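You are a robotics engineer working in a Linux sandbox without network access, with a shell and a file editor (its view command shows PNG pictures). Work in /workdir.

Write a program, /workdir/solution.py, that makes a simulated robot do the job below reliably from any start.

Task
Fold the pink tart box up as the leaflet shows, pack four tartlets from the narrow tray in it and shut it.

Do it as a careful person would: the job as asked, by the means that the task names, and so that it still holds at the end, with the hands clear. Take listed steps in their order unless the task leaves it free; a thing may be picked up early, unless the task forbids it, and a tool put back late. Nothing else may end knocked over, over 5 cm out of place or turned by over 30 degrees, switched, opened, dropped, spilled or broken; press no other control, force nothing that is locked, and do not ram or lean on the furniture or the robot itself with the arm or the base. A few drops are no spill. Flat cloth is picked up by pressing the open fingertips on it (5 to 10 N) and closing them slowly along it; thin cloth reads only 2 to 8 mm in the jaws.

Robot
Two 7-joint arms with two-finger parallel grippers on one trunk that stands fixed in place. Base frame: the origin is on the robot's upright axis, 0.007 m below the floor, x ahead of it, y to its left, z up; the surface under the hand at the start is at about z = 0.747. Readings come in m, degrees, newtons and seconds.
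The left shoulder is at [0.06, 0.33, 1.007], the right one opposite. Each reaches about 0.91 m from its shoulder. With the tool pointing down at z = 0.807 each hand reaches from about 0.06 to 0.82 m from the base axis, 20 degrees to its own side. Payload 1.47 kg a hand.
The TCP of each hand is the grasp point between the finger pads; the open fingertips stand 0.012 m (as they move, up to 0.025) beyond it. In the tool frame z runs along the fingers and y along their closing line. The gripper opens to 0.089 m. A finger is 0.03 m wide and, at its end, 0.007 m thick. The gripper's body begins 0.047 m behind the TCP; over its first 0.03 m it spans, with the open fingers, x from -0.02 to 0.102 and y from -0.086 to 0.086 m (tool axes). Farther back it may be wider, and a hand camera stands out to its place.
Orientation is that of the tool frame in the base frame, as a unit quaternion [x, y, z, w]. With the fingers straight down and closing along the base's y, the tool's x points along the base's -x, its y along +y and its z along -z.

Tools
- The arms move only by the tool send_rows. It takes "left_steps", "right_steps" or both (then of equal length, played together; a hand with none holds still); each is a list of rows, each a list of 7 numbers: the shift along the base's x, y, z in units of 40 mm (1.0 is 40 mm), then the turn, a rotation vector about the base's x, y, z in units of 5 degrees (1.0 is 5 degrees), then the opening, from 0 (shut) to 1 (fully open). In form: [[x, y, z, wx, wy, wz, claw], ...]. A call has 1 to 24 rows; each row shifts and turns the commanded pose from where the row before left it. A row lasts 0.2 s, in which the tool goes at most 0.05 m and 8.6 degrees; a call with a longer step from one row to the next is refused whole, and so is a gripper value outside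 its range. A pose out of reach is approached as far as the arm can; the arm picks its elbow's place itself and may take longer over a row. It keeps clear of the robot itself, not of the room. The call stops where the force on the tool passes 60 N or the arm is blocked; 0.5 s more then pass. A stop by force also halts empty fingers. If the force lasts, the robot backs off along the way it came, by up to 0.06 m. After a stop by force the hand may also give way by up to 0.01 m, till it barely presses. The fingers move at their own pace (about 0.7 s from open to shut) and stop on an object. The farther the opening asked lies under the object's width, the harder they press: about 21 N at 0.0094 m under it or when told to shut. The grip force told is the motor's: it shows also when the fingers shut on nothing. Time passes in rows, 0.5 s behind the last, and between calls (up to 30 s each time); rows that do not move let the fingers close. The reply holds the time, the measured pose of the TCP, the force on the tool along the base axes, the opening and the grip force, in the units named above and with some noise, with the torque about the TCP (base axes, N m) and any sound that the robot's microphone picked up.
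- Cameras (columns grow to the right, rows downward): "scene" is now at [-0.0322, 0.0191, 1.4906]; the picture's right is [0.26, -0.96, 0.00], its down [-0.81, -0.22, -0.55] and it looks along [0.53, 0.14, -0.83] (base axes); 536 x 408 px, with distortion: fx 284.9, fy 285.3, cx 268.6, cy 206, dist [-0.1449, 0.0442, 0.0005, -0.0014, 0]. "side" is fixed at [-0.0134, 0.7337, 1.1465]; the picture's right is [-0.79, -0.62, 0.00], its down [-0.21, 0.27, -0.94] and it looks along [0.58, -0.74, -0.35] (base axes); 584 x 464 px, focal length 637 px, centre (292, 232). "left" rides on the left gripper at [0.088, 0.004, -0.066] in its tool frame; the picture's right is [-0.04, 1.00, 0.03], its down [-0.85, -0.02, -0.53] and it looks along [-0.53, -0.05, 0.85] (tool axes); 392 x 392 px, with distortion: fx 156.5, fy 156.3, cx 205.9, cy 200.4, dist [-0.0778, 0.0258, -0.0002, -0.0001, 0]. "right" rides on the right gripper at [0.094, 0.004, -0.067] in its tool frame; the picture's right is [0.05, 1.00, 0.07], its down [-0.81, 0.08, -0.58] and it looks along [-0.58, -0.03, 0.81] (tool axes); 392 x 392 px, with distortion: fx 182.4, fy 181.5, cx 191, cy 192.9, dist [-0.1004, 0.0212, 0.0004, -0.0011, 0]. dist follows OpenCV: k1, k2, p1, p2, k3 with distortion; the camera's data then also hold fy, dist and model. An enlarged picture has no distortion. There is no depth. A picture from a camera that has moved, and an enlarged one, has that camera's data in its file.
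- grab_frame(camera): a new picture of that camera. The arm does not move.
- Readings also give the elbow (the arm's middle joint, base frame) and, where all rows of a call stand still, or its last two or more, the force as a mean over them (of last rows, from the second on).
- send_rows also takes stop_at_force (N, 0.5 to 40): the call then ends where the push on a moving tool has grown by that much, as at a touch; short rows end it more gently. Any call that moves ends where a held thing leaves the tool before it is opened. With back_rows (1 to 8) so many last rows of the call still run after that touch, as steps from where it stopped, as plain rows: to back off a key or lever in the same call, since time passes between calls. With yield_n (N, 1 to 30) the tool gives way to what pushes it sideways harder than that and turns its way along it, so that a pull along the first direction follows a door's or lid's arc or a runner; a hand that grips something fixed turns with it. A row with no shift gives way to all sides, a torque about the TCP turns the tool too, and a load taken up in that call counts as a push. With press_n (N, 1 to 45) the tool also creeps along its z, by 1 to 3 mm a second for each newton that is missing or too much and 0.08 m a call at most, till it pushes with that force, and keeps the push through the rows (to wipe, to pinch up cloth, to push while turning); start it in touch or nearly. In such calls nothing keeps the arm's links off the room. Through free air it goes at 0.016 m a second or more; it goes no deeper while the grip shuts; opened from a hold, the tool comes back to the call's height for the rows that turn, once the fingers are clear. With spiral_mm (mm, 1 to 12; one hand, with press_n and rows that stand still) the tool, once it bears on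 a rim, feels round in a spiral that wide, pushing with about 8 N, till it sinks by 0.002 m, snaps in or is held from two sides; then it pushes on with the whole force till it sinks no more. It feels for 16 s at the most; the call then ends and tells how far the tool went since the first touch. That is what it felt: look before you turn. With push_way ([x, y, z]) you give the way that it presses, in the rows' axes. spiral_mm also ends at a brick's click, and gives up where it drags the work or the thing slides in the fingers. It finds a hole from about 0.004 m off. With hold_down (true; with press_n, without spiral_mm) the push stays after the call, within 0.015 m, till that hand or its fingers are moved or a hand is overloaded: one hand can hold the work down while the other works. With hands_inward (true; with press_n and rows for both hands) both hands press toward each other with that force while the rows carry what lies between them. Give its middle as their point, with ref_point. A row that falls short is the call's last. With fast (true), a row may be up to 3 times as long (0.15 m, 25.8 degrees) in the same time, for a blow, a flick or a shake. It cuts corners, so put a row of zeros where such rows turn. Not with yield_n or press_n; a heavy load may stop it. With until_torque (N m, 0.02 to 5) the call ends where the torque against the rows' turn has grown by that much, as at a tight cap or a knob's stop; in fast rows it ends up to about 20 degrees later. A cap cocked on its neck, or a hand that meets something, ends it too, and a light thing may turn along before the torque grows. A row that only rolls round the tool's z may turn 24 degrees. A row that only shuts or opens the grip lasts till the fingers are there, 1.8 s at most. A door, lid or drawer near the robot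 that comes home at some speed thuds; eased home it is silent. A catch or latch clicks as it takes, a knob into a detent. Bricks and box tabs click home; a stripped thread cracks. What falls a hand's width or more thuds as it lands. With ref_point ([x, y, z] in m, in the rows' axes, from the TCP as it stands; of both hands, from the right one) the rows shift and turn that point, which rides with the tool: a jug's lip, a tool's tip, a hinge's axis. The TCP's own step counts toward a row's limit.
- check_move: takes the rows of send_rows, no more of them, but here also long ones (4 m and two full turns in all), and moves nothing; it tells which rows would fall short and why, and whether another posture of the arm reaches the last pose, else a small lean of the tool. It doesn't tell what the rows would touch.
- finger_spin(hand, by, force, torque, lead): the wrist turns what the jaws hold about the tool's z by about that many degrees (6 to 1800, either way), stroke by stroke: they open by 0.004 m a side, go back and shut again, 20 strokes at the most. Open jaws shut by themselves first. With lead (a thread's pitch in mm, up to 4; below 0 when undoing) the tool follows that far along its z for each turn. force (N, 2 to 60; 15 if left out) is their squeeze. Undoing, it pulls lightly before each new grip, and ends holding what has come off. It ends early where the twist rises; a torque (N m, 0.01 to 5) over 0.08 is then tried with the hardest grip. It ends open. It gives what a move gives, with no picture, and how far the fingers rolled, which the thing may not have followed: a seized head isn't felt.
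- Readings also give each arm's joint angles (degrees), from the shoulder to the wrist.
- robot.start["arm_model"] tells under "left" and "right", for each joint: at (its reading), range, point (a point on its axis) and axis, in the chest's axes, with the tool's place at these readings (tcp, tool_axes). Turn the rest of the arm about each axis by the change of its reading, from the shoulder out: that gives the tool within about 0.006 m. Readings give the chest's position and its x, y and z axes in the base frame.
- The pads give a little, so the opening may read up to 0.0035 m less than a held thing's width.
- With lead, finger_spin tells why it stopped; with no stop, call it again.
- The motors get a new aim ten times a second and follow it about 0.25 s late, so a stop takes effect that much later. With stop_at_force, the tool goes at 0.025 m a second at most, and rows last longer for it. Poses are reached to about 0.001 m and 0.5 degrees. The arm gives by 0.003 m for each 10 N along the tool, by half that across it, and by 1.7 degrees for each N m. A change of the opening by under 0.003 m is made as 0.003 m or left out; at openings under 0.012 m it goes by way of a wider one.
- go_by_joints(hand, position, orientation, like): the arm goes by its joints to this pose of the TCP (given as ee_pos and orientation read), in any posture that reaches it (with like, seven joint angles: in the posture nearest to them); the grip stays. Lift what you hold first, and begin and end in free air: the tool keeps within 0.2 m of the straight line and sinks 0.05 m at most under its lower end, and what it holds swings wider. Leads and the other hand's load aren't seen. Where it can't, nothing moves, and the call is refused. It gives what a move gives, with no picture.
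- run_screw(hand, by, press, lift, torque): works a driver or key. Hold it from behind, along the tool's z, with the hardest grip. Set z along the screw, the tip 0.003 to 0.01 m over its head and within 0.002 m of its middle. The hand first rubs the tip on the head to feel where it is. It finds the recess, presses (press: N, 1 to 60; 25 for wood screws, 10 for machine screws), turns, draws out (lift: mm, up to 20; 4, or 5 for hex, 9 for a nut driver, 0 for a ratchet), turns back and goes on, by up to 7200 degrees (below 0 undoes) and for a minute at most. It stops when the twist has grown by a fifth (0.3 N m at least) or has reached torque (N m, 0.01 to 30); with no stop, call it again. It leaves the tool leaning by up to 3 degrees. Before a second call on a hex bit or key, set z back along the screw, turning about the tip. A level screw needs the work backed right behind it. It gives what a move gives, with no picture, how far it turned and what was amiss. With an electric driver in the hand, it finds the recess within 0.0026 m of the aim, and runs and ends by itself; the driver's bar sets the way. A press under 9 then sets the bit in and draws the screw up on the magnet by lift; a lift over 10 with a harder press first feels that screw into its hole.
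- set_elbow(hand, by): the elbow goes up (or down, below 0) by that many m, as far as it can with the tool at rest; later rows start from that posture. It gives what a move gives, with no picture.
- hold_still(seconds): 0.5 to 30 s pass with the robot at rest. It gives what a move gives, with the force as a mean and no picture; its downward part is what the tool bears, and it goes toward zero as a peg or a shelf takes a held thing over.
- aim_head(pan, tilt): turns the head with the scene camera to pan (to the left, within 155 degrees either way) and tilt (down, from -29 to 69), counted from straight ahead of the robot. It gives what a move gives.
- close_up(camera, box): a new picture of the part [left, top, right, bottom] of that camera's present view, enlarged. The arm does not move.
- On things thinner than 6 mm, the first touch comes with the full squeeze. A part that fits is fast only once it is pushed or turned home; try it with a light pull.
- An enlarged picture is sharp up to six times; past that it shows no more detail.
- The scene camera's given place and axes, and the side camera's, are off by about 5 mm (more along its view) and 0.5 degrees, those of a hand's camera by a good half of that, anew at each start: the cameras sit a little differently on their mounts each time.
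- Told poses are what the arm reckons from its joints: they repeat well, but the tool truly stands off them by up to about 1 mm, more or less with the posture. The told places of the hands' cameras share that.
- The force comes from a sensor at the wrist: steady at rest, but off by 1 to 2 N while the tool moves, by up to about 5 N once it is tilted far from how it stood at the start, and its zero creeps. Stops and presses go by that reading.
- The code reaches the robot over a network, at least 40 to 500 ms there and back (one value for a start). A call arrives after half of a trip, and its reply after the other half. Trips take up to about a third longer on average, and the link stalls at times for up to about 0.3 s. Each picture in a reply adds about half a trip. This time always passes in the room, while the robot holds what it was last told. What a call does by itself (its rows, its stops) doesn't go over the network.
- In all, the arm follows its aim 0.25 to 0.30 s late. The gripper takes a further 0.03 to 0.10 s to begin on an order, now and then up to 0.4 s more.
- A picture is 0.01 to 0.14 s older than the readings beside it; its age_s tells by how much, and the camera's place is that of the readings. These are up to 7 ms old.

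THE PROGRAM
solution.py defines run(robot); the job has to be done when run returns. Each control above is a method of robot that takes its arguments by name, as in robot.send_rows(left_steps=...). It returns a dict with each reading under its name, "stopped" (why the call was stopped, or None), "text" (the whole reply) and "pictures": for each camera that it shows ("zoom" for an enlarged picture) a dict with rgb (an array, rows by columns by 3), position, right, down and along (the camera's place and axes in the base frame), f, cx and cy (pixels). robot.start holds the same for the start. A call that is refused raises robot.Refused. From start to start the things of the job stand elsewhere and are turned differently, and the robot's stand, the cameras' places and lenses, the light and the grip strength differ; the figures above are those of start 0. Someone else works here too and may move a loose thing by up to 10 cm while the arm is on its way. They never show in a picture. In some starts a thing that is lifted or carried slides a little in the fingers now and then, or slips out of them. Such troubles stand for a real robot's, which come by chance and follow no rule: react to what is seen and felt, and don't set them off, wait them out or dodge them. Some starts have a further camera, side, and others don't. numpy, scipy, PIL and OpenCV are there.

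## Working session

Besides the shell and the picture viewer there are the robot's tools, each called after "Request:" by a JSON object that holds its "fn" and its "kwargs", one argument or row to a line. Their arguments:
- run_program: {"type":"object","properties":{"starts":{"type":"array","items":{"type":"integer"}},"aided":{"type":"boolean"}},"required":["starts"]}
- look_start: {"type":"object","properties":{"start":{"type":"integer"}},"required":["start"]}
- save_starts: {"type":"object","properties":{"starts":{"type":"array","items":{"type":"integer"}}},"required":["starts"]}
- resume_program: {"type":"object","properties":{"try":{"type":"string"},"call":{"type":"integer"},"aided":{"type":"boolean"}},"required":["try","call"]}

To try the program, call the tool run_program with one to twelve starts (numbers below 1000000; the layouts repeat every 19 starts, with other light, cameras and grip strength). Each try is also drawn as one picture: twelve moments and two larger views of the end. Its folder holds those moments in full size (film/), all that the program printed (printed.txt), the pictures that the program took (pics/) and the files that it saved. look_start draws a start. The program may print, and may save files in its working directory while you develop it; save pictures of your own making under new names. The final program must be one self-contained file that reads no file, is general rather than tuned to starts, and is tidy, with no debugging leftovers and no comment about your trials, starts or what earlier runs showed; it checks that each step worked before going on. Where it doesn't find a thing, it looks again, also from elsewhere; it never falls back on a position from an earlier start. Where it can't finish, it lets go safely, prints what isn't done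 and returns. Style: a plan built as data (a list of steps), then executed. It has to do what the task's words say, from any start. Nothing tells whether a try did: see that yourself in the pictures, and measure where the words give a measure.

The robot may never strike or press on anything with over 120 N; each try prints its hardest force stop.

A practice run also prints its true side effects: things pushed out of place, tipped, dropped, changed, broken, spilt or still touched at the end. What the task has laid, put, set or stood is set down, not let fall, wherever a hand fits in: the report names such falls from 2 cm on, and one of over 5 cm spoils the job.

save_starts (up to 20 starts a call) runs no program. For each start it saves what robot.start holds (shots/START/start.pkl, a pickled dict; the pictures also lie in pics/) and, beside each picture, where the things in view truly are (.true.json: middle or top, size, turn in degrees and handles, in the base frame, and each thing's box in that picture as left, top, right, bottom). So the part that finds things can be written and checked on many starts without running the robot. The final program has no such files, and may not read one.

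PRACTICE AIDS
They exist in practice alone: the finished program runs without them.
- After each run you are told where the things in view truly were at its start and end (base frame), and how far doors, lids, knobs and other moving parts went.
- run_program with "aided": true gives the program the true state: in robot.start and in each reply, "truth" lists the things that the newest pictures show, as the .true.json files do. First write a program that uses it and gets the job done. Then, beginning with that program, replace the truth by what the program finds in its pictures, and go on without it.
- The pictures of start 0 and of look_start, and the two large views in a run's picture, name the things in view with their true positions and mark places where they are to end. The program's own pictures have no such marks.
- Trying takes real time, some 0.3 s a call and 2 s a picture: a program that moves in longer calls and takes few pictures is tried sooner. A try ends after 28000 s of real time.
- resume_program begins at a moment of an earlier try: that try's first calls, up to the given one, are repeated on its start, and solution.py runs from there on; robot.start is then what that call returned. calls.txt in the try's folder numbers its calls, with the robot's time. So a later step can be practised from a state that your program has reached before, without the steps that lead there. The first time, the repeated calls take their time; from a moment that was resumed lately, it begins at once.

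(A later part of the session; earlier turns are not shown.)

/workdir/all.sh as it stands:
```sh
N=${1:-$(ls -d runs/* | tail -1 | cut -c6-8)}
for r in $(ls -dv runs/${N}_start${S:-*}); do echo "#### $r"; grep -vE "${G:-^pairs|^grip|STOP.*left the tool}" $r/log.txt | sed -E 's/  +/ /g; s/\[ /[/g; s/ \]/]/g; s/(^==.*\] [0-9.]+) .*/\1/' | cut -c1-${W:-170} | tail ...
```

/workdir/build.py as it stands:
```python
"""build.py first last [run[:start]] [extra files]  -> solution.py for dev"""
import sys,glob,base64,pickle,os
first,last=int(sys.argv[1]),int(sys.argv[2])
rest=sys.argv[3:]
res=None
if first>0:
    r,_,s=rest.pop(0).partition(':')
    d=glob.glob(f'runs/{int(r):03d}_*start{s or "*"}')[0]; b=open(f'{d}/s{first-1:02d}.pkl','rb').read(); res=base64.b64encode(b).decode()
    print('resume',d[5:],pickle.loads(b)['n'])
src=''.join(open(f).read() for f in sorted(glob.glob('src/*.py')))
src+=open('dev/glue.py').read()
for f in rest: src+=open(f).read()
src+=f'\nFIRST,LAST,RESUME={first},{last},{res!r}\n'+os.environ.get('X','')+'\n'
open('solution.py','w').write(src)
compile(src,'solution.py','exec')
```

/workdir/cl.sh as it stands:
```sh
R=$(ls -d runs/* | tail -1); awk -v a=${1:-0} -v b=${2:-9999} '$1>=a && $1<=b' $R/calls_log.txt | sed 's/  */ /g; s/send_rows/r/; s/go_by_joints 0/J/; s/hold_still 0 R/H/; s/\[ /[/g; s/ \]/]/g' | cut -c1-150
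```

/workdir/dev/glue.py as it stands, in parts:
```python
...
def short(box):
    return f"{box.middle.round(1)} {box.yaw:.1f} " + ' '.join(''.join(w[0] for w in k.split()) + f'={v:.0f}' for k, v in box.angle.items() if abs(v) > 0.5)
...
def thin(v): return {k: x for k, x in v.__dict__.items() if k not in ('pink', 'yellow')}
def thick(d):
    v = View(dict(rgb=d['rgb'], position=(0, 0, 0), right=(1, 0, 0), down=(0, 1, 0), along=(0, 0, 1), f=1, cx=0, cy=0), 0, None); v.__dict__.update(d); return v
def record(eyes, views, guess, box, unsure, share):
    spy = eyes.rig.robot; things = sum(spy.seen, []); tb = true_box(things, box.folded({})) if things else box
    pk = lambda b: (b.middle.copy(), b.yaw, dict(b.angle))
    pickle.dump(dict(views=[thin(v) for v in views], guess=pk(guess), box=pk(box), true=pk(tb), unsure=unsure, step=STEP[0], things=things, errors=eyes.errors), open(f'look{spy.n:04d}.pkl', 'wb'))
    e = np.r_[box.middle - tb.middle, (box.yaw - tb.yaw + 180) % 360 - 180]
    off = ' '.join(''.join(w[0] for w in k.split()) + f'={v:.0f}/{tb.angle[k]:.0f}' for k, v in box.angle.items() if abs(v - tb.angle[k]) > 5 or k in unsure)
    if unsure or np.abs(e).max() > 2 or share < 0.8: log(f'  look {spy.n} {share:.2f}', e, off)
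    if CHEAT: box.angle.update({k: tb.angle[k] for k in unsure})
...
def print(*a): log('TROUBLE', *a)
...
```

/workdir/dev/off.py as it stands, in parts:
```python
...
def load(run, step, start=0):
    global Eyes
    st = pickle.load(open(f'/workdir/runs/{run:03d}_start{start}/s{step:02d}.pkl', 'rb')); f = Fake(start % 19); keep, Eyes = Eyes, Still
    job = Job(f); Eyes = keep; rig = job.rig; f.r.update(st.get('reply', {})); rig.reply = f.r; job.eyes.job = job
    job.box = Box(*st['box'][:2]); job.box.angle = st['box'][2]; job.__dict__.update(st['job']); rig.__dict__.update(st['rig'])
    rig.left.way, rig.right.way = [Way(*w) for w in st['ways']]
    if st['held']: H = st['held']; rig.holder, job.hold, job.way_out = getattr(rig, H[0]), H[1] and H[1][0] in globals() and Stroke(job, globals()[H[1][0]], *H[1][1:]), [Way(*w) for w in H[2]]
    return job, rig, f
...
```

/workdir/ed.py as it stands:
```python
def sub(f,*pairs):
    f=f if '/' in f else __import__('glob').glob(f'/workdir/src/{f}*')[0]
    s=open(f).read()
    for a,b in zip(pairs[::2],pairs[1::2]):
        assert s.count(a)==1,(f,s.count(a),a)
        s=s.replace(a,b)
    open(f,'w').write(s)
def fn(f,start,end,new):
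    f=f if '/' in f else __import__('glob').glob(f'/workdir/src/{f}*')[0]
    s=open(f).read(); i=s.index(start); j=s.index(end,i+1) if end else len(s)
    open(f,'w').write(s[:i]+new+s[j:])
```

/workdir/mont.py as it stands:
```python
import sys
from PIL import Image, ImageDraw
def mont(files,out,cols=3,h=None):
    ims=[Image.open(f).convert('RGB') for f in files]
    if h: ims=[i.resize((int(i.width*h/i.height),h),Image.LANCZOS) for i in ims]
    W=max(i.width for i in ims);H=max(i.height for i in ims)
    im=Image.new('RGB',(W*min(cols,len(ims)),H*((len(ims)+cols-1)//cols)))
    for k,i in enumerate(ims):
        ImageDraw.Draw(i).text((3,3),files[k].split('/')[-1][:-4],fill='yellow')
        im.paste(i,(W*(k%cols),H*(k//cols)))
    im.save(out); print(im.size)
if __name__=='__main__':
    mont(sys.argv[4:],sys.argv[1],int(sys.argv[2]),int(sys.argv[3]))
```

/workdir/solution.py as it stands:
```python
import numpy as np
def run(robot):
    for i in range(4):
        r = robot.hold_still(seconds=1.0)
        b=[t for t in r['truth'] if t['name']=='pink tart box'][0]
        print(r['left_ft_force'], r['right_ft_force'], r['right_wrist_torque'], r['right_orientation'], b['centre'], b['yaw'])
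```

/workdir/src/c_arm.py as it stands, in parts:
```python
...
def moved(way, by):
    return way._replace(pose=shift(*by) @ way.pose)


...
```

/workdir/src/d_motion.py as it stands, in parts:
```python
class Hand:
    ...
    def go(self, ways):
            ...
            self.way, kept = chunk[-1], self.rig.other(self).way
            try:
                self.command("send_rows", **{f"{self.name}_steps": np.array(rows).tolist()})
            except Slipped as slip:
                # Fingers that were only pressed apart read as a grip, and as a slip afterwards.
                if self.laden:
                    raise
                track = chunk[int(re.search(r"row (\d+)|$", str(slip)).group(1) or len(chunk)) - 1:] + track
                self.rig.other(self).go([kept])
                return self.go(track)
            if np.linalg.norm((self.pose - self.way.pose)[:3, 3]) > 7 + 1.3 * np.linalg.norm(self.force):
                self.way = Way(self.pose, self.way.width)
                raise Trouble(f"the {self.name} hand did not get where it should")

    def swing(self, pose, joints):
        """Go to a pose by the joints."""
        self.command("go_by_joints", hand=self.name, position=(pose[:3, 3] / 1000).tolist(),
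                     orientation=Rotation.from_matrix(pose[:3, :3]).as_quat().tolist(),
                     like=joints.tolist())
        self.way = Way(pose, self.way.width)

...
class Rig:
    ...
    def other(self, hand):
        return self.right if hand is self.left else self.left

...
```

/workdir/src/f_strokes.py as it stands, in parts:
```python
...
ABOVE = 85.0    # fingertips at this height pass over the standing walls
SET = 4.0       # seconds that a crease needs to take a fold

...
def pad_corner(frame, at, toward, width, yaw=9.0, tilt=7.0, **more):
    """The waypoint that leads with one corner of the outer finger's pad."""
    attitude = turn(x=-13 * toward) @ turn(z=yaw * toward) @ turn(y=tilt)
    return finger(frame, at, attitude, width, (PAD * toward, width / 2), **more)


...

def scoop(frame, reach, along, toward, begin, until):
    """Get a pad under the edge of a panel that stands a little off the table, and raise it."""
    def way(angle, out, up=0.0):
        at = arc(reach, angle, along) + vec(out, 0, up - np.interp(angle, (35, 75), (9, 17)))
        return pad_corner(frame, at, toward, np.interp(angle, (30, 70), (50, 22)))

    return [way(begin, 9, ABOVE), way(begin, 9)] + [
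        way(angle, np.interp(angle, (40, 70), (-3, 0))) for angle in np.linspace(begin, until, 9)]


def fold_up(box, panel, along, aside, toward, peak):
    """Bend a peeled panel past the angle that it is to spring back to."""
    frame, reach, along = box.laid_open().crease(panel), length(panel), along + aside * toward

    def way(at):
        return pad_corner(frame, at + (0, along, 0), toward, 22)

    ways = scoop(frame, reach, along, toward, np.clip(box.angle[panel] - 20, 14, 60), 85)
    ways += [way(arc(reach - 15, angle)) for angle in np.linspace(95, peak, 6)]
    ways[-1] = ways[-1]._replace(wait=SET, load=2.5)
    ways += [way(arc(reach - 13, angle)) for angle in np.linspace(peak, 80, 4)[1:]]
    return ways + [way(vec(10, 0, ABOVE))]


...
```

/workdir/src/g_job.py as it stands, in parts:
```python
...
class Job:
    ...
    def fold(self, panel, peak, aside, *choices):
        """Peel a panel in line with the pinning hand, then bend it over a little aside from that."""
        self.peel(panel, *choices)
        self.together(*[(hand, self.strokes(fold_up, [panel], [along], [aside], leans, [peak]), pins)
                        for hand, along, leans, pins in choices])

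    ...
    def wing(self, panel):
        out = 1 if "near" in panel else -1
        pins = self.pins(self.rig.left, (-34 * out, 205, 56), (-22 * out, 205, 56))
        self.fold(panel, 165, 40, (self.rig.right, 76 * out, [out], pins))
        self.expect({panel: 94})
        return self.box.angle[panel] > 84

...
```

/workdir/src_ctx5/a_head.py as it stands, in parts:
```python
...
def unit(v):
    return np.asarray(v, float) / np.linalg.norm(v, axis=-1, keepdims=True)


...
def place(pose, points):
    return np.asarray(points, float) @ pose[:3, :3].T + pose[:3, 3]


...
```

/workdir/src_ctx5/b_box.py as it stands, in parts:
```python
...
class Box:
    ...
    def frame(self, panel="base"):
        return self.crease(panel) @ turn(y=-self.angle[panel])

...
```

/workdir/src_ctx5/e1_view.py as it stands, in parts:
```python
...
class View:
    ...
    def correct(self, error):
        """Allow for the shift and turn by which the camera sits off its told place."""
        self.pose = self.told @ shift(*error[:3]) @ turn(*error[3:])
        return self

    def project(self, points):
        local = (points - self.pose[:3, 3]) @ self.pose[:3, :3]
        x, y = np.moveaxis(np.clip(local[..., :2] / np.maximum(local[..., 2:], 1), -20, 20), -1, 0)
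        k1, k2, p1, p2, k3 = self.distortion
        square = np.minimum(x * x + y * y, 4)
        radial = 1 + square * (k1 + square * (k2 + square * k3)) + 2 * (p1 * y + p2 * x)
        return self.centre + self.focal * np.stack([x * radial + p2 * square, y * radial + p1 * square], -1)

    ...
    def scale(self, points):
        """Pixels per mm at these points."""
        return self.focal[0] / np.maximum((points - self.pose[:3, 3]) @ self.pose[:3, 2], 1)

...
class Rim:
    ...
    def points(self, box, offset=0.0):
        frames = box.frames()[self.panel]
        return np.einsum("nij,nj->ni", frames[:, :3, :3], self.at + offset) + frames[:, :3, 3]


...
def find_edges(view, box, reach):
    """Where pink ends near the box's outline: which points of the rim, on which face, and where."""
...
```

```bash
cd /workdir && python3 - <<'E'
from ed import *
sub('g_','self.fold(panel, 165, 40, (self.rig.right, 76 * out, [out], pins))','self.fold(panel, 165, 26, (self.rig.right, 88 * out, [out], pins))')
sub('f_','''def scoop(frame, reach, along, toward, begin, until):''','''def scoop(frame, reach, along, toward, begin, until):''',
'''np.interp(angle, (30, 70), (50, 22)))''','''np.interp(angle, (30, 70), (50, 22)), pace=pace)''',
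'''    def way(angle, out, up=0.0):
        at = arc(reach''','''    def way(angle, out, up=0.0, pace=BEND):
        at = arc(reach''','''[way(begin, 9, ABOVE), way(begin, 9)]''','''[way(begin, 9, ABOVE, FAST), way(begin, 9, 0, FAST)]''',
'''    def way(at):
        return pad_corner(frame, at + (0, along, 0), toward, 22)''','''    def way(at, **more):
        return pad_corner(frame, at + (0, along, 0), toward, 22, **more)''',
'''[way(arc(reach - 15, angle)) for''','''[way(arc(reach - 15, angle), pace=BEND) for''','''wait=SET, load=2.5)''','''wait=SET / 2, load=1.0)''',
'''SET = 4.0 ''','''BEND = 2.2      # mm per row; card that is bent faster resists enough to shift the box
SET = 4.0 ''')
sub('d_','''                self.rig.other(self).go([kept])
''','''                self.rig.other(self).press_again(kept)
''','''    def swing(''','''    def press_again(self, way):
        """Build up, bit by bit, the push that a stop has let off."""
        by = (self.way.pose - way.pose)[:3, 3]
        for part in np.linspace(1, 0, int(np.linalg.norm(by) / 8) + 2)[1:]:
            self.go([moved(way, part * by)])

    def swing(''')
E
cat dev/v1.py; X="CHEAT=True;TRIES=3" python3 build.py 12 19 72:12
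```

```text
exec(open('/workdir/dev/off.py').read())
import sys
exec(open('/workdir/dev/glue.py').read().split('class Spy')[0]); log=print
CAM=('scene','left','right'); ims=[]
for run in sys.argv[1:]:
    D=pickle.load(open(f'runs/{run}/D.pkl','rb'))
    tb=true_box(D[0]['truth'],Box((0,0,0),0)); print('truth',short(tb))
    V=lambda d,k:View(d[k],CAM.index(k.rstrip('z')),d['balls'])
    t=time.time(); b=search_box(V(D[0],'scene'),Box((480,-100,747),180),range(0,360,4)); print('search',short(b),time.time()-t)
    err=np.zeros((3,6)); sig=np.r_[50,50,10,20,[.01]*14,[5,5,8,.5,.5,.5],[3,3,4,.3,.3,.3]*2]; cov=np.diag(sig**2.)
    for d in D:
        t=time.time()
        free=np.r_[0,1,3:18]; cov[free,:]=0; cov[:,free]=0; cov[free,free]=sig[free]**2
        b,err,I,sh=fit_box([V(d,k) for k in ('scenez','left','right')],b,err,np.linalg.inv(I:=cov)); cov=np.linalg.inv(I)
        print(d['tag'],b.middle-tb.middle,f'{b.yaw-tb.yaw:.2f} {sh:.2f}',np.sqrt(np.diag(cov))[:3],err.ravel(),f'{time.time()-t:.1f}s')
    P=np.vstack([triangulate([V(d,k).correct(err[CAM.index(k.rstrip('z'))]) for d in D[1:4]]) for k in ('left','right')])
    h=P[:,2]-b.middle[2]; im=np.full((450,800,3),255,np.uint8)
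    px=lambda p:(int(400-p[1]/2),int(575-p[0]/2))
    for p in RIM.points(b): cv2.circle(im,px(p),1,(200,150,255),-1)
    for p,z in zip(P,h):
        if z>12: cv2.circle(im,px(p),2,cv2.applyColorMap(np.uint8([[min(255,z)]]),cv2.COLORMAP_JET)[0,0].tolist(),-1)
    ims.append(im); print(len(P),(h>12).sum())
cv2.imwrite('v/a.png',np.vstack(ims))
resume 072_start12 356
```

Request:
{"fn": "resume_program", "kwargs": {
  "try": "072_start12",
  "call": 356,
  "aided": true
}}

```text
start 12: the program ran to its end; ended at 781 s after 158 calls; force stops 0; side effects: none; picture: runs/073_start12/film.png
truly, at the start (base frame, m): pink tart box middle [0.527, -0.195, 0.74], turned -175.0 degrees; tartlet middle [0.478, 0.125, 0.755], turned -68.0 degrees; pink tart box inside top [0.527, -0.197, 0.741], turned -175.0 degrees; tartlet middle [0.616, 0.15, 0.755], turned 0.0 degrees; tartlet middle [0.533, 0.156, 0.755], turned -179.0 degrees; tartlet middle [0.711, 0.155, 0.755], turned -173.0 degrees; pink tart box front wall middle [0.517, -0.079, 0.74], turned to -0.0 degrees (shut 90.0, open 0.0); pink tart box right front ear middle [0.405, -0.089, 0.74], turned to -0.0 degrees (shut 90.0, open 0.0); pink tart box wall top middle [0.514, -0.05, 0.74], turned to -0.0 degrees (shut 90.0, open 0.0); pink tart box right side middle [0.414, -0.205, 0.74], turned to -0.0 degrees (shut 90.0, open 0.0); pink tart box inner wall middle [0.512, -0.021, 0.74], turned to -0.0 degrees (shut 90.0, open 0.0); pump barrel middle [0.498, 0.242, 0.765], turned -75.0 degrees; pink tart box left front ear middle [0.629, -0.07, 0.74], turned to -0.0 degrees (shut 90.0, open 0.0); pink tart box left side middle [0.64, -0.186, 0.74], turned to -0.0 degrees (shut 90.0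, open 0.0); pink tart box back wall middle [0.537, -0.312, 0.74], turned to -0.0 degrees (shut 90.0, open 0.0); pink tart box right back ear middle [0.424, -0.321, 0.74], turned to 0.0 degrees (shut 90.0, open 0.0)
truly, at the end (base frame, m): pink tart box middle [0.504, -0.107, 0.74], turned -178.0 degrees; tartlet middle [0.478, 0.125, 0.755], turned -68.0 degrees; pink tart box inside top [0.504, -0.108, 0.741], turned -178.0 degrees; tartlet middle [0.616, 0.15, 0.755], turned 0.0 degrees; tartlet middle [0.533, 0.156, 0.755], turned -179.0 degrees; tartlet middle [0.711, 0.155, 0.755], turned -173.0 degrees; pink tart box right side middle [0.418, -0.109, 0.767], turned to 89.3 degrees (shut 90.0, open 0.0); pink tart box right back ear middle [0.449, -0.198, 0.767], turned to 85.9 degrees (shut 90.0, open 0.0); pink tart box wall top middle [0.502, -0.019, 0.794], turned to 90.5 degrees (shut 90.0, open 0.0); pink tart box left side middle [0.59, -0.104, 0.767], turned to 89.3 degrees (shut 90.0, open 0.0); pink tart box left back ear middle [0.564, -0.195, 0.767], turned to 84.2 degrees (shut 90.0, open 0.0); pink tart box inner wall middle [0.502, -0.022, 0.768], turned to 88.7 degrees (shut 90.0, open 0.0); pink tart box front wall middle [0.501, -0.017, 0.767], turned to 89.5 degrees (shut 90.0, open 0.0); pink tart box right front ear middle [0.445, -0.021, 0.767], turned to 89.6 degrees (shut 90.0, open 0.0); pink tart box back wall middle [0.507, -0.223, 0.74], turned to 0.6 degrees (shut 90.0, open 0.0); pink tart box lid middle [0.511, -0.336, 0.74], turned to -0.8 degrees (shut 90.0, open 0.0)
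truly, parts that move: pink tart box front wall turns from 90 (shut) to 0 (open) degrees: -0 at the start, -0 to 89.5 on the way, 89.5 at the end; pink tart box right front ear turns from 90 (shut) to 0 (open) degrees: -0 at the start, -0 to 89.6 on the way, 89.6 at the end; pink tart box wall top turns from 90 (shut) to 0 (open) degrees: -0 at the start, -0 to 90.7 on the way, 90.5 at the end; pink tart box right side turns from 90 (shut) to 0 (open) degrees: -0 at the start, -0 to 89.4 on the way, 89.3 at the end; pink tart box inner wall turns from 90 (shut) to 0 (open) degrees: -0 at the start, -0 to 88.7 on the way, 88.7 at the end; pink tart box left front ear turns from 90 (shut) to 0 (open) degrees: -0 at the start, -0 to 89.6 on the way, 89.6 at the end; pink tart box left side turns from 90 (shut) to 0 (open) degrees: -0 at the start, -0 to 89.4 on the way, 89.3 at the end; pink tart box back wall turns from 90 (shut) to 0 (open) degrees: -0 at the start, -0.1 to 87.8 on the way, 0.6 at the end
```

```bash
cd /workdir && W=230 G='^$|STOP.*left the tool' bash all.sh
```

```text
#### runs/073_start12
pairs 6.0 right peel(88,1,8) pin(-40,-34,205,56) [43. 59. 11. 60. 29. 34. -62.] [-12. -15. 4. 154. 23. 41. 61.] gap 21.0
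(4.3,31.9)0.1 look 377 0.64 [-0.4 0.6 0.8 -0.8] 
(0.6,4.1)-0.0 (7.0,2.5)0.0 (7.0,1.3)0.0 (0.2,-0.1)0.7 TROUBLE fold the near wing: the right hand does not feel the card
 look 395 0.69 [-1.3 0.9 0.7 -0.2] nw=-15/1
 look 402 0.63 [0.1 -5.3 0.8 -1.2] 
(0.3,6.9)0.8 look 407 0.60 [0.2 -4.6 0.8 -1.3] 
pairs 6.1 right peel(88,1,9) pin(-40,-34,205,56) [35. 66. 26. 52. 10. 37. -55.] [-9. -12. 2. 152. 22. 40. 64.] gap 21.0
 look 413 0.60 [-1.3 -0.3 0.6 -0.4] 
(4.0,31.5)0.8 look 424 0.61 [-0.7 -1.6 0.7 -0.7] 
(0.0,3.2)0.0 (8.1,1.1)0.6 (9.0,2.9)2.7 (6.7,0.2)20.3 (8.3,2.0)4.9 (4.6,2.3)47.4 look 444 0.61 [0.1 -1.9 0.7 -0.7] nw=18/23
 look 449 0.60 [0.3 0.2 0.7 -1.3] 
(1.9,5.9)147.2 
 STOP stopped in row 1 (left hand): the arm was blocked; the commanded pose is now the measured one
TROUBLE fold the near wing: the left hand stopped in row 1 (left hand): the arm was blocked; the commanded pose is now the measured one
 look 467 0.70 [-1.1 -5.1 0.7 -1.] nw=71/84
pairs 5.7 right fold_up(88,26,1,165) pin(-40,-34,205,56) [35. 66. 26. 51. 10. 37. -55.] [-13. -16. 1. 150. 23. 44. 53.] gap 20.0
 look 471 0.67 [-1. -5.2 0.7 -0.9] 
(3.8,32.0)83.7 look 482 0.53 [-0.4 -0.8 0.7 -0.5] 
(0.4,2.4)160.5 look 490 0.62 [-0.6 -0.9 0.7 -0.4] nw=91/94
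== 12 fold the near wing True t=752 real=341 call=491 [526.4 -110.2 740.3] 181.4
TROUBLE fold the far wing: the hands do not both fit at the box
 look 498 0.67 [-0.7 -4.9 0.7 -1.] fw=4/0
 look 505 0.70 [-0.3 -4.6 0.9 -1.4] 
(0.5,6.7)0.2 look 510 0.68 [-0.4 -5.1 0.9 -0.8] 
TROUBLE fold the far wing: the hands do not both fit at the box
 look 513 0.67 [-0.4 -5.1 0.8 -0.8] fw=-5/-5
TROUBLE fold the far wing: the hands do not both fit at the box
== 13 fold the far wing False t=777 real=375 call=514 [503.6 -111.7 740.3] 180.8
```

```bash
cd /workdir && bash cl.sh 364 390; bash cl.sh 450 459; python3 dev/p1.py 73 12 13 2>&1 | head -14
```

```text
367 r 11 L 4.4 [540.3 -310.7 766.8] [0.5 -2.3 15.2] 56.4 [329.5 -300.1 1030.1] [0. 0.6 0.3] 40.0
368 r 1 L 1.0 [540.8 -311. 766.6] [-1.5 1.3 19.2] 57.1 [329.4 -300. 1030.2] [0. 0.6 0.3] 40.0
369 r 1 L 1.0 [541.3 -311.6 766.4] [-2.7 2.1 23.1] 57.6 [329.3 -299.9 1030.2] [0. 0.6 0.4] 40.0
370 r 1 L 1.9 [541.8 -311.9 766.4] [-2.4 1.4 26.9] 57.6 [328.9 -300. 1030.3] [0.1 0.5 0.3] 40.0
371 r 1 L 1.0 [541.8 -311.9 766.3] [-1.9 1.9 30.2] 57.6 [328.9 -300. 1030.4] [0.1 0.5 0.3] 40.0
372 r 1 L 1.0 [541.8 -312. 766.1] [-2.9 3. 32.7] 58.0 [328.8 -299.9 1030.4] [0.1 0.5 0.3] 40.0
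373 J R 3.8 [541.7 -312.1 766.1] [-3.2 3.1 32.8] 58.0 [398.8 -339.2 852.3] [0. 0.5 0.6] 40.0
374 r 1 R 1.2 [541.7 -312.1 766.1] [-3.1 2.7 32.4] 58.0 [398.4 -338.7 851.9] [-0.1 0.3 0.4] 54.0
378 r 11 R 4.3 [541.7 -312.1 766.1] [-2.9 2.4 32.4] 58.0 [413.2 -335.6 768.2] [-0.7 0.5 4.5] 54.4
379 r 11 R 3.0 [542.3 -312.2 766.1] [-2.2 2. 32.1] 58.0 [407.6 -336.5 766.2] [-2.1 -0.1 0.6] 54.4
380 r 1 R 1.0 [544.1 -312.3 766.1] [0.6 0.4 31.5] 58.3 [410.8 -336.2 766.2] [-5.4 0. 1.] 54.8
381 r 1 R 1.0 [544.9 -312.3 766.2] [1.3 0.2 31.2] 58.3 [411.9 -336.1 765.9] [-6.5 -0.6 2.3] 55.2
382 r 1 R 1.0 [545.2 -312.3 766.1] [1.8 -0.6 30.7] 58.3 [412.9 -336.1 765.7] [-6.5 1. 2.9] 55.2
383 r 1 R 1.0 [545.4 -311.9 765.8] [2.2 -0.9 30.4] 58.3 [413.9 -336.1 765.9] [-7.1 -0.4 2.9] 55.2
384 r 14 R 3.6 [545.2 -311.9 765.7] [1.9 -0.5 30.6] 58.3 [413.5 -336.4 765.7] [-5.8 -1. 1.1] 54.8
385 r 1 R 1.0 [545.5 -311.8 765.7] [2.2 -0.8 30.3] 58.3 [414.2 -336.3 765.6] [-7.1 -0.5 1.7] 55.2
386 r 8 R 2.4 [545.6 -311.7 765.7] [2.1 -0.5 30.5] 58.3 [420.3 -336.6 782.] [-0.3 0.4 0.3] 54.0
387 H 2.7 [545.6 -311.8 765.7] [2.1 -0.2 30.2] 58.8 [420.2 -336.4 782.] [-0.3 0.4 0.3] 54.0
388 r 4 R 2.4 [545.5 -311.8 765.6] [1.7 -0.1 30.6] 58.8 [416.6 -350.8 845.9] [-0.2 0.6 0.5] 61.9
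389 J R 1.8 [545.5 -311.8 765.6] [1.8 -0.1 30.7] 58.8 [330.7 -299.7 1029.8] [-0.2 0.7 0.2] 61.9
390 r 3 L 1.4 [541.6 -312.1 850.5] [0.2 -0.1 0.8] 54.8 [330.6 -299.9 1028.9] [0.1 0.8 0.4] 61.9
450 r 24 R 7.4 [567.2 -307.2 765.4] [2.9 -0.3 29.4] 58.8 [436.8 -354. 787.] [-2.4 0.4 0.8] 47.3
451 r 24 R 5.6 [570.8 -305.2 765.1] [5.7 1.1 28.1] 58.3 [472.2 -355.4 799.1] [-3. -0.2 1.9] 23.2
452 r 15 R 4.4 [570.5 -305.3 765.1] [5.2 0.9 28.2] 58.3 [493.8 -355.2 782.2] [-1.6 1.7 6.4] 23.6
453 H 2.7 [570.4 -305.3 765.1] [5.2 0.9 28.2] 58.3 [493.8 -355.2 782.2] [-1.6 1.8 6.3] 23.6
454 r 5 R 1.7 [570. -306.1 767.1] [0.9 0. 2.7] 55.2 [462.4 -356.2 802.4] [-0.3 0.3 0.5] 20.4
455 r 1 L 1.0 [569.4 -306.8 767.3] [1.6 -0.3 9.4] 55.6 [462.2 -355.9 802.5] [-0.4 0.3 0.4] 20.4
456 r 1 L 0.9 [568.9 -306.9 766.8] [2.1 -0.4 15.] 55.9 [462.2 -355.9 802.6] [-0.4 0.4 0.4] 20.4
457 r 1 L 1.0 [568.4 -307. 766.2] [2.2 1.5 21.7] 57.1 [462.1 -355.8 802.7] [-0.5 0.2 0.4] 20.4
458 r 1 L 1.0 [568. -307. 765.9] [2.1 1.5 27.1] 57.6 [462. -355.7 802.7] [-0.5 0.3 0.4] 20.4
459 r 1 L 1.5 [567.9 -307.4 766.7] [0.4 -0.1 3.8] 55.6 [462.3 -356.1 802.4] [-0.5 0.4 0.5] 20.4
13 fold the far wing TROUBLE the hands do not both fit at the box
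     right 9 35
Traceback (most recent call last):
  File "/workdir/dev/p1.py", line 16, in chain
    else: act(job,*args)
          ~~~^^^^^^^^^^^
  File "<string>", line 1436, in wing
  File "<string>", line 1384, in fold
  File "<string>", line 1378, in peel
  File "<string>", line 1279, in together
  File "<string>", line 1275, in bring_both
NoWay: the hands do not both fit at the box

During handling of the above exception, another exception occurred:
```

```bash
cd /workdir && cat > dev/vl.py <<'E'
"""offline look replay helpers"""
exec(open('/workdir/dev/off.py').read())
import sys
from PIL import Image
G=open('/workdir/dev/glue.py').read(); exec(G.split('class Spy')[0]); exec(G[G.index('def thick'):G.index('def record')]); log=print
def unpack(p): b=Box(*p[:2]); b.angle=dict(p[2]); return b
def look(run,n):
    f=run if n is None else glob.glob(f'/workdir/runs/{run}*/look{n:04d}.pkl')[0]
    d=pickle.load(open(f,'rb')); d['views']=[thick(v).correct(d['errors'][v['camera']]) for v in d['views']]
    for k in ('guess','box','true'): d[k]=unpack(d[k])
    return d
def overlay(v,box,k=2,reach=3):
    im=cv2.resize(v.rgb,None,fx=k,fy=k,interpolation=cv2.INTER_CUBIC)
    use,face,found,_,_=find_edges(v,box,reach); P=v.project(RIM.points(box,face))
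    for p in P[use]: cv2.circle(im,tuple(((p+.5)*k).astype(int).tolist()),1,(0,255,0),-1)
    for p in found: cv2.circle(im,tuple(((p+.5)*k).astype(int).tolist()),1,(0,0,255),-1)
    return im
E
cat > dev/t.py <<'E'
exec(open('/workdir/dev/vl.py').read())
d=look('072',308); print(short(d['true'])); print(short(d['box'])); print(d['errors'])
for k,v in enumerate(d['views']): Image.fromarray(overlay(v,d['true'],2,6)).save(f'v/o{k}.png')
E
python3 dev/t.py; python3 mont.py v/m.png 3 560 v/o0.png v/o1.png v/o2.png
```

```text
[ 499.  -114.4  739.5] 182.2 ns=89 fs=89 nfe=90 nbe=86 ffe=90 fbe=84 fw=90 wt=91 iw=89
[ 499.4 -120.1  740.4] 181.7 ns=89 fs=89 nfe=90 nbe=86 ffe=90 fbe=84 fw=90 wt=88 iw=92
[[-5.8  0.4  8.5  0.2 -0.4  0.1]
 [-2.9  4.3  1.4 -0.2 -0.1  0. ]
 [ 1.2  0.4  3.5  0.2 -0.  -0.2]]
(2205, 560)
```

View /workdir/v/m.png

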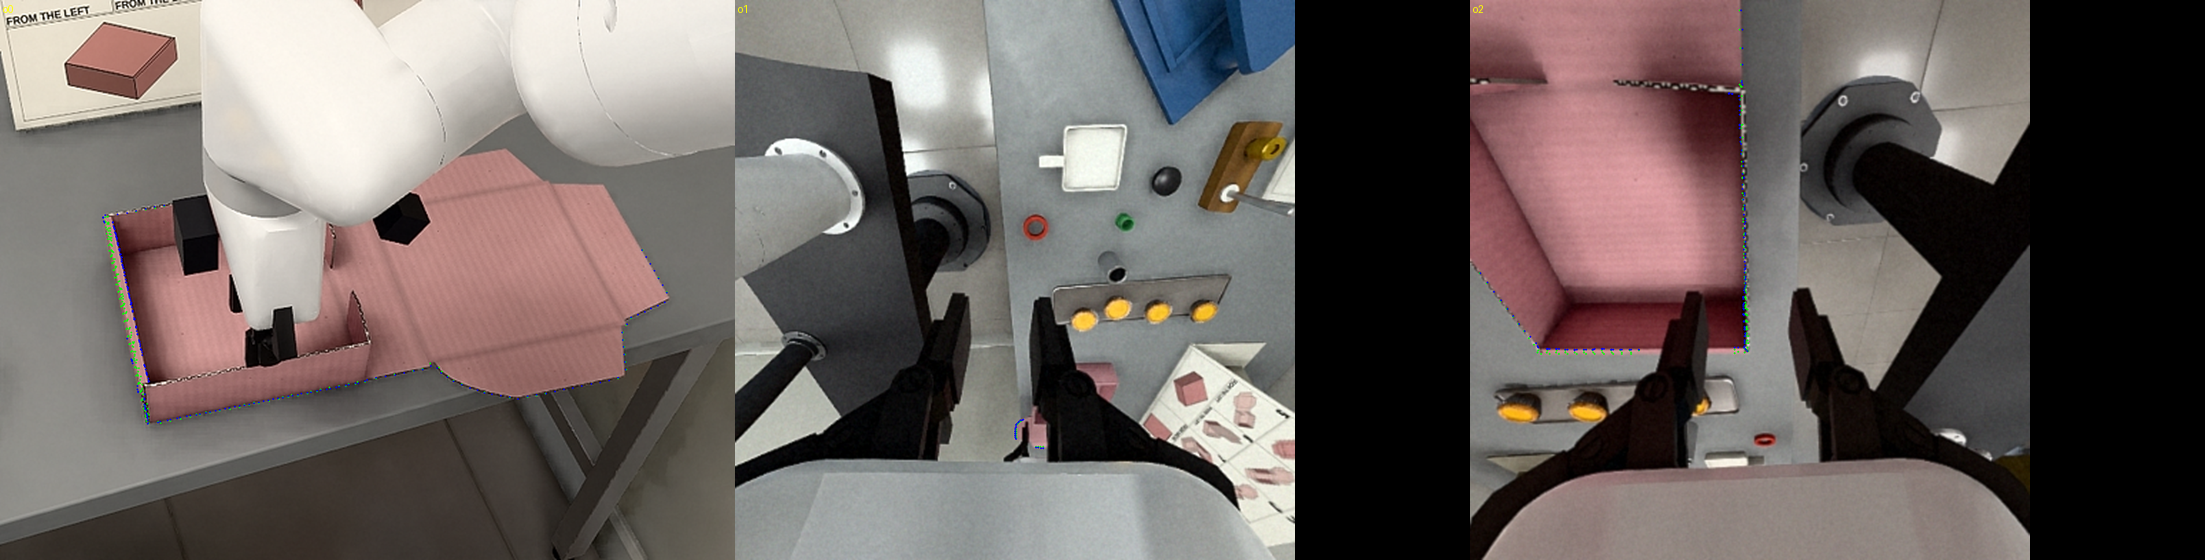

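```bash
cd /workdir && cat > dev/t.py <<'E'
exec(open('/workdir/dev/vl.py').read())
d=look('072',308); b=d['true']; N=list(PANELS)
for v in d['views']:
    use,face,found,normal,_=find_edges(v,b,6); P=RIM.points(b,face)[use]; px=v.project(P); L=place(np.linalg.inv(b.frame()),P)
    dy=v.project(P+b.frame()[:3,1])-px; n=unit(normal); s=(dy*n).sum(1); m=((found-px)*n).sum(1)/s; ok=np.abs(s)>.7*v.scale(P)
    K={}
    for p,l,x,o in zip(RIM.panel[use],L,m,ok):
        if o: K.setdefault((N[p],round(l[1]/2)*2,round(l[2]/25)*25),[]).append(x)
    print(v.camera,[(k,len(x),round(float(np.median(x)),1)) for k,x in K.items() if len(x)>3])
im=overlay(d['views'][0],b,6,6); Image.fromarray(im[950:2000,400:1000]).save('v/m.png')
E
python3 dev/t.py
```

```text
0 [(('base', -90, 0), 22, 7.6), (('near front ear', -88, 0), 11, -0.2), (('near front ear', -88, 25), 6, 2.2), (('far front ear', -88, 50), 6, 3.9), (('far front ear', -88, 25), 6, 5.6), (('far front ear', -88, 0), 11, 6.7), (('front wall', -90, 0), 24, 8.2), (('front wall', -90, 25), 6, 4.0), (('front wall', -90, 50), 26, 5.8), (('wall top', -90, 50), 22, 5.0), (('flap', 364, 0), 7, -0.4)]
1 []
2 []
```

```bash
cd /workdir && cat > dev/t.py <<'E'
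exec(open('/workdir/dev/vl.py').read())
d=look('072',308); b=d['true']
im=overlay(d['views'][0],b,6,6); im2=overlay(d['views'][2],b,4,6); Image.fromarray(np.hstack([im[1450:1900,450:900],im2[800:1250,200:850]])).save('v/m.png')
E
python3 dev/t.py
```

```text
(no output)
```

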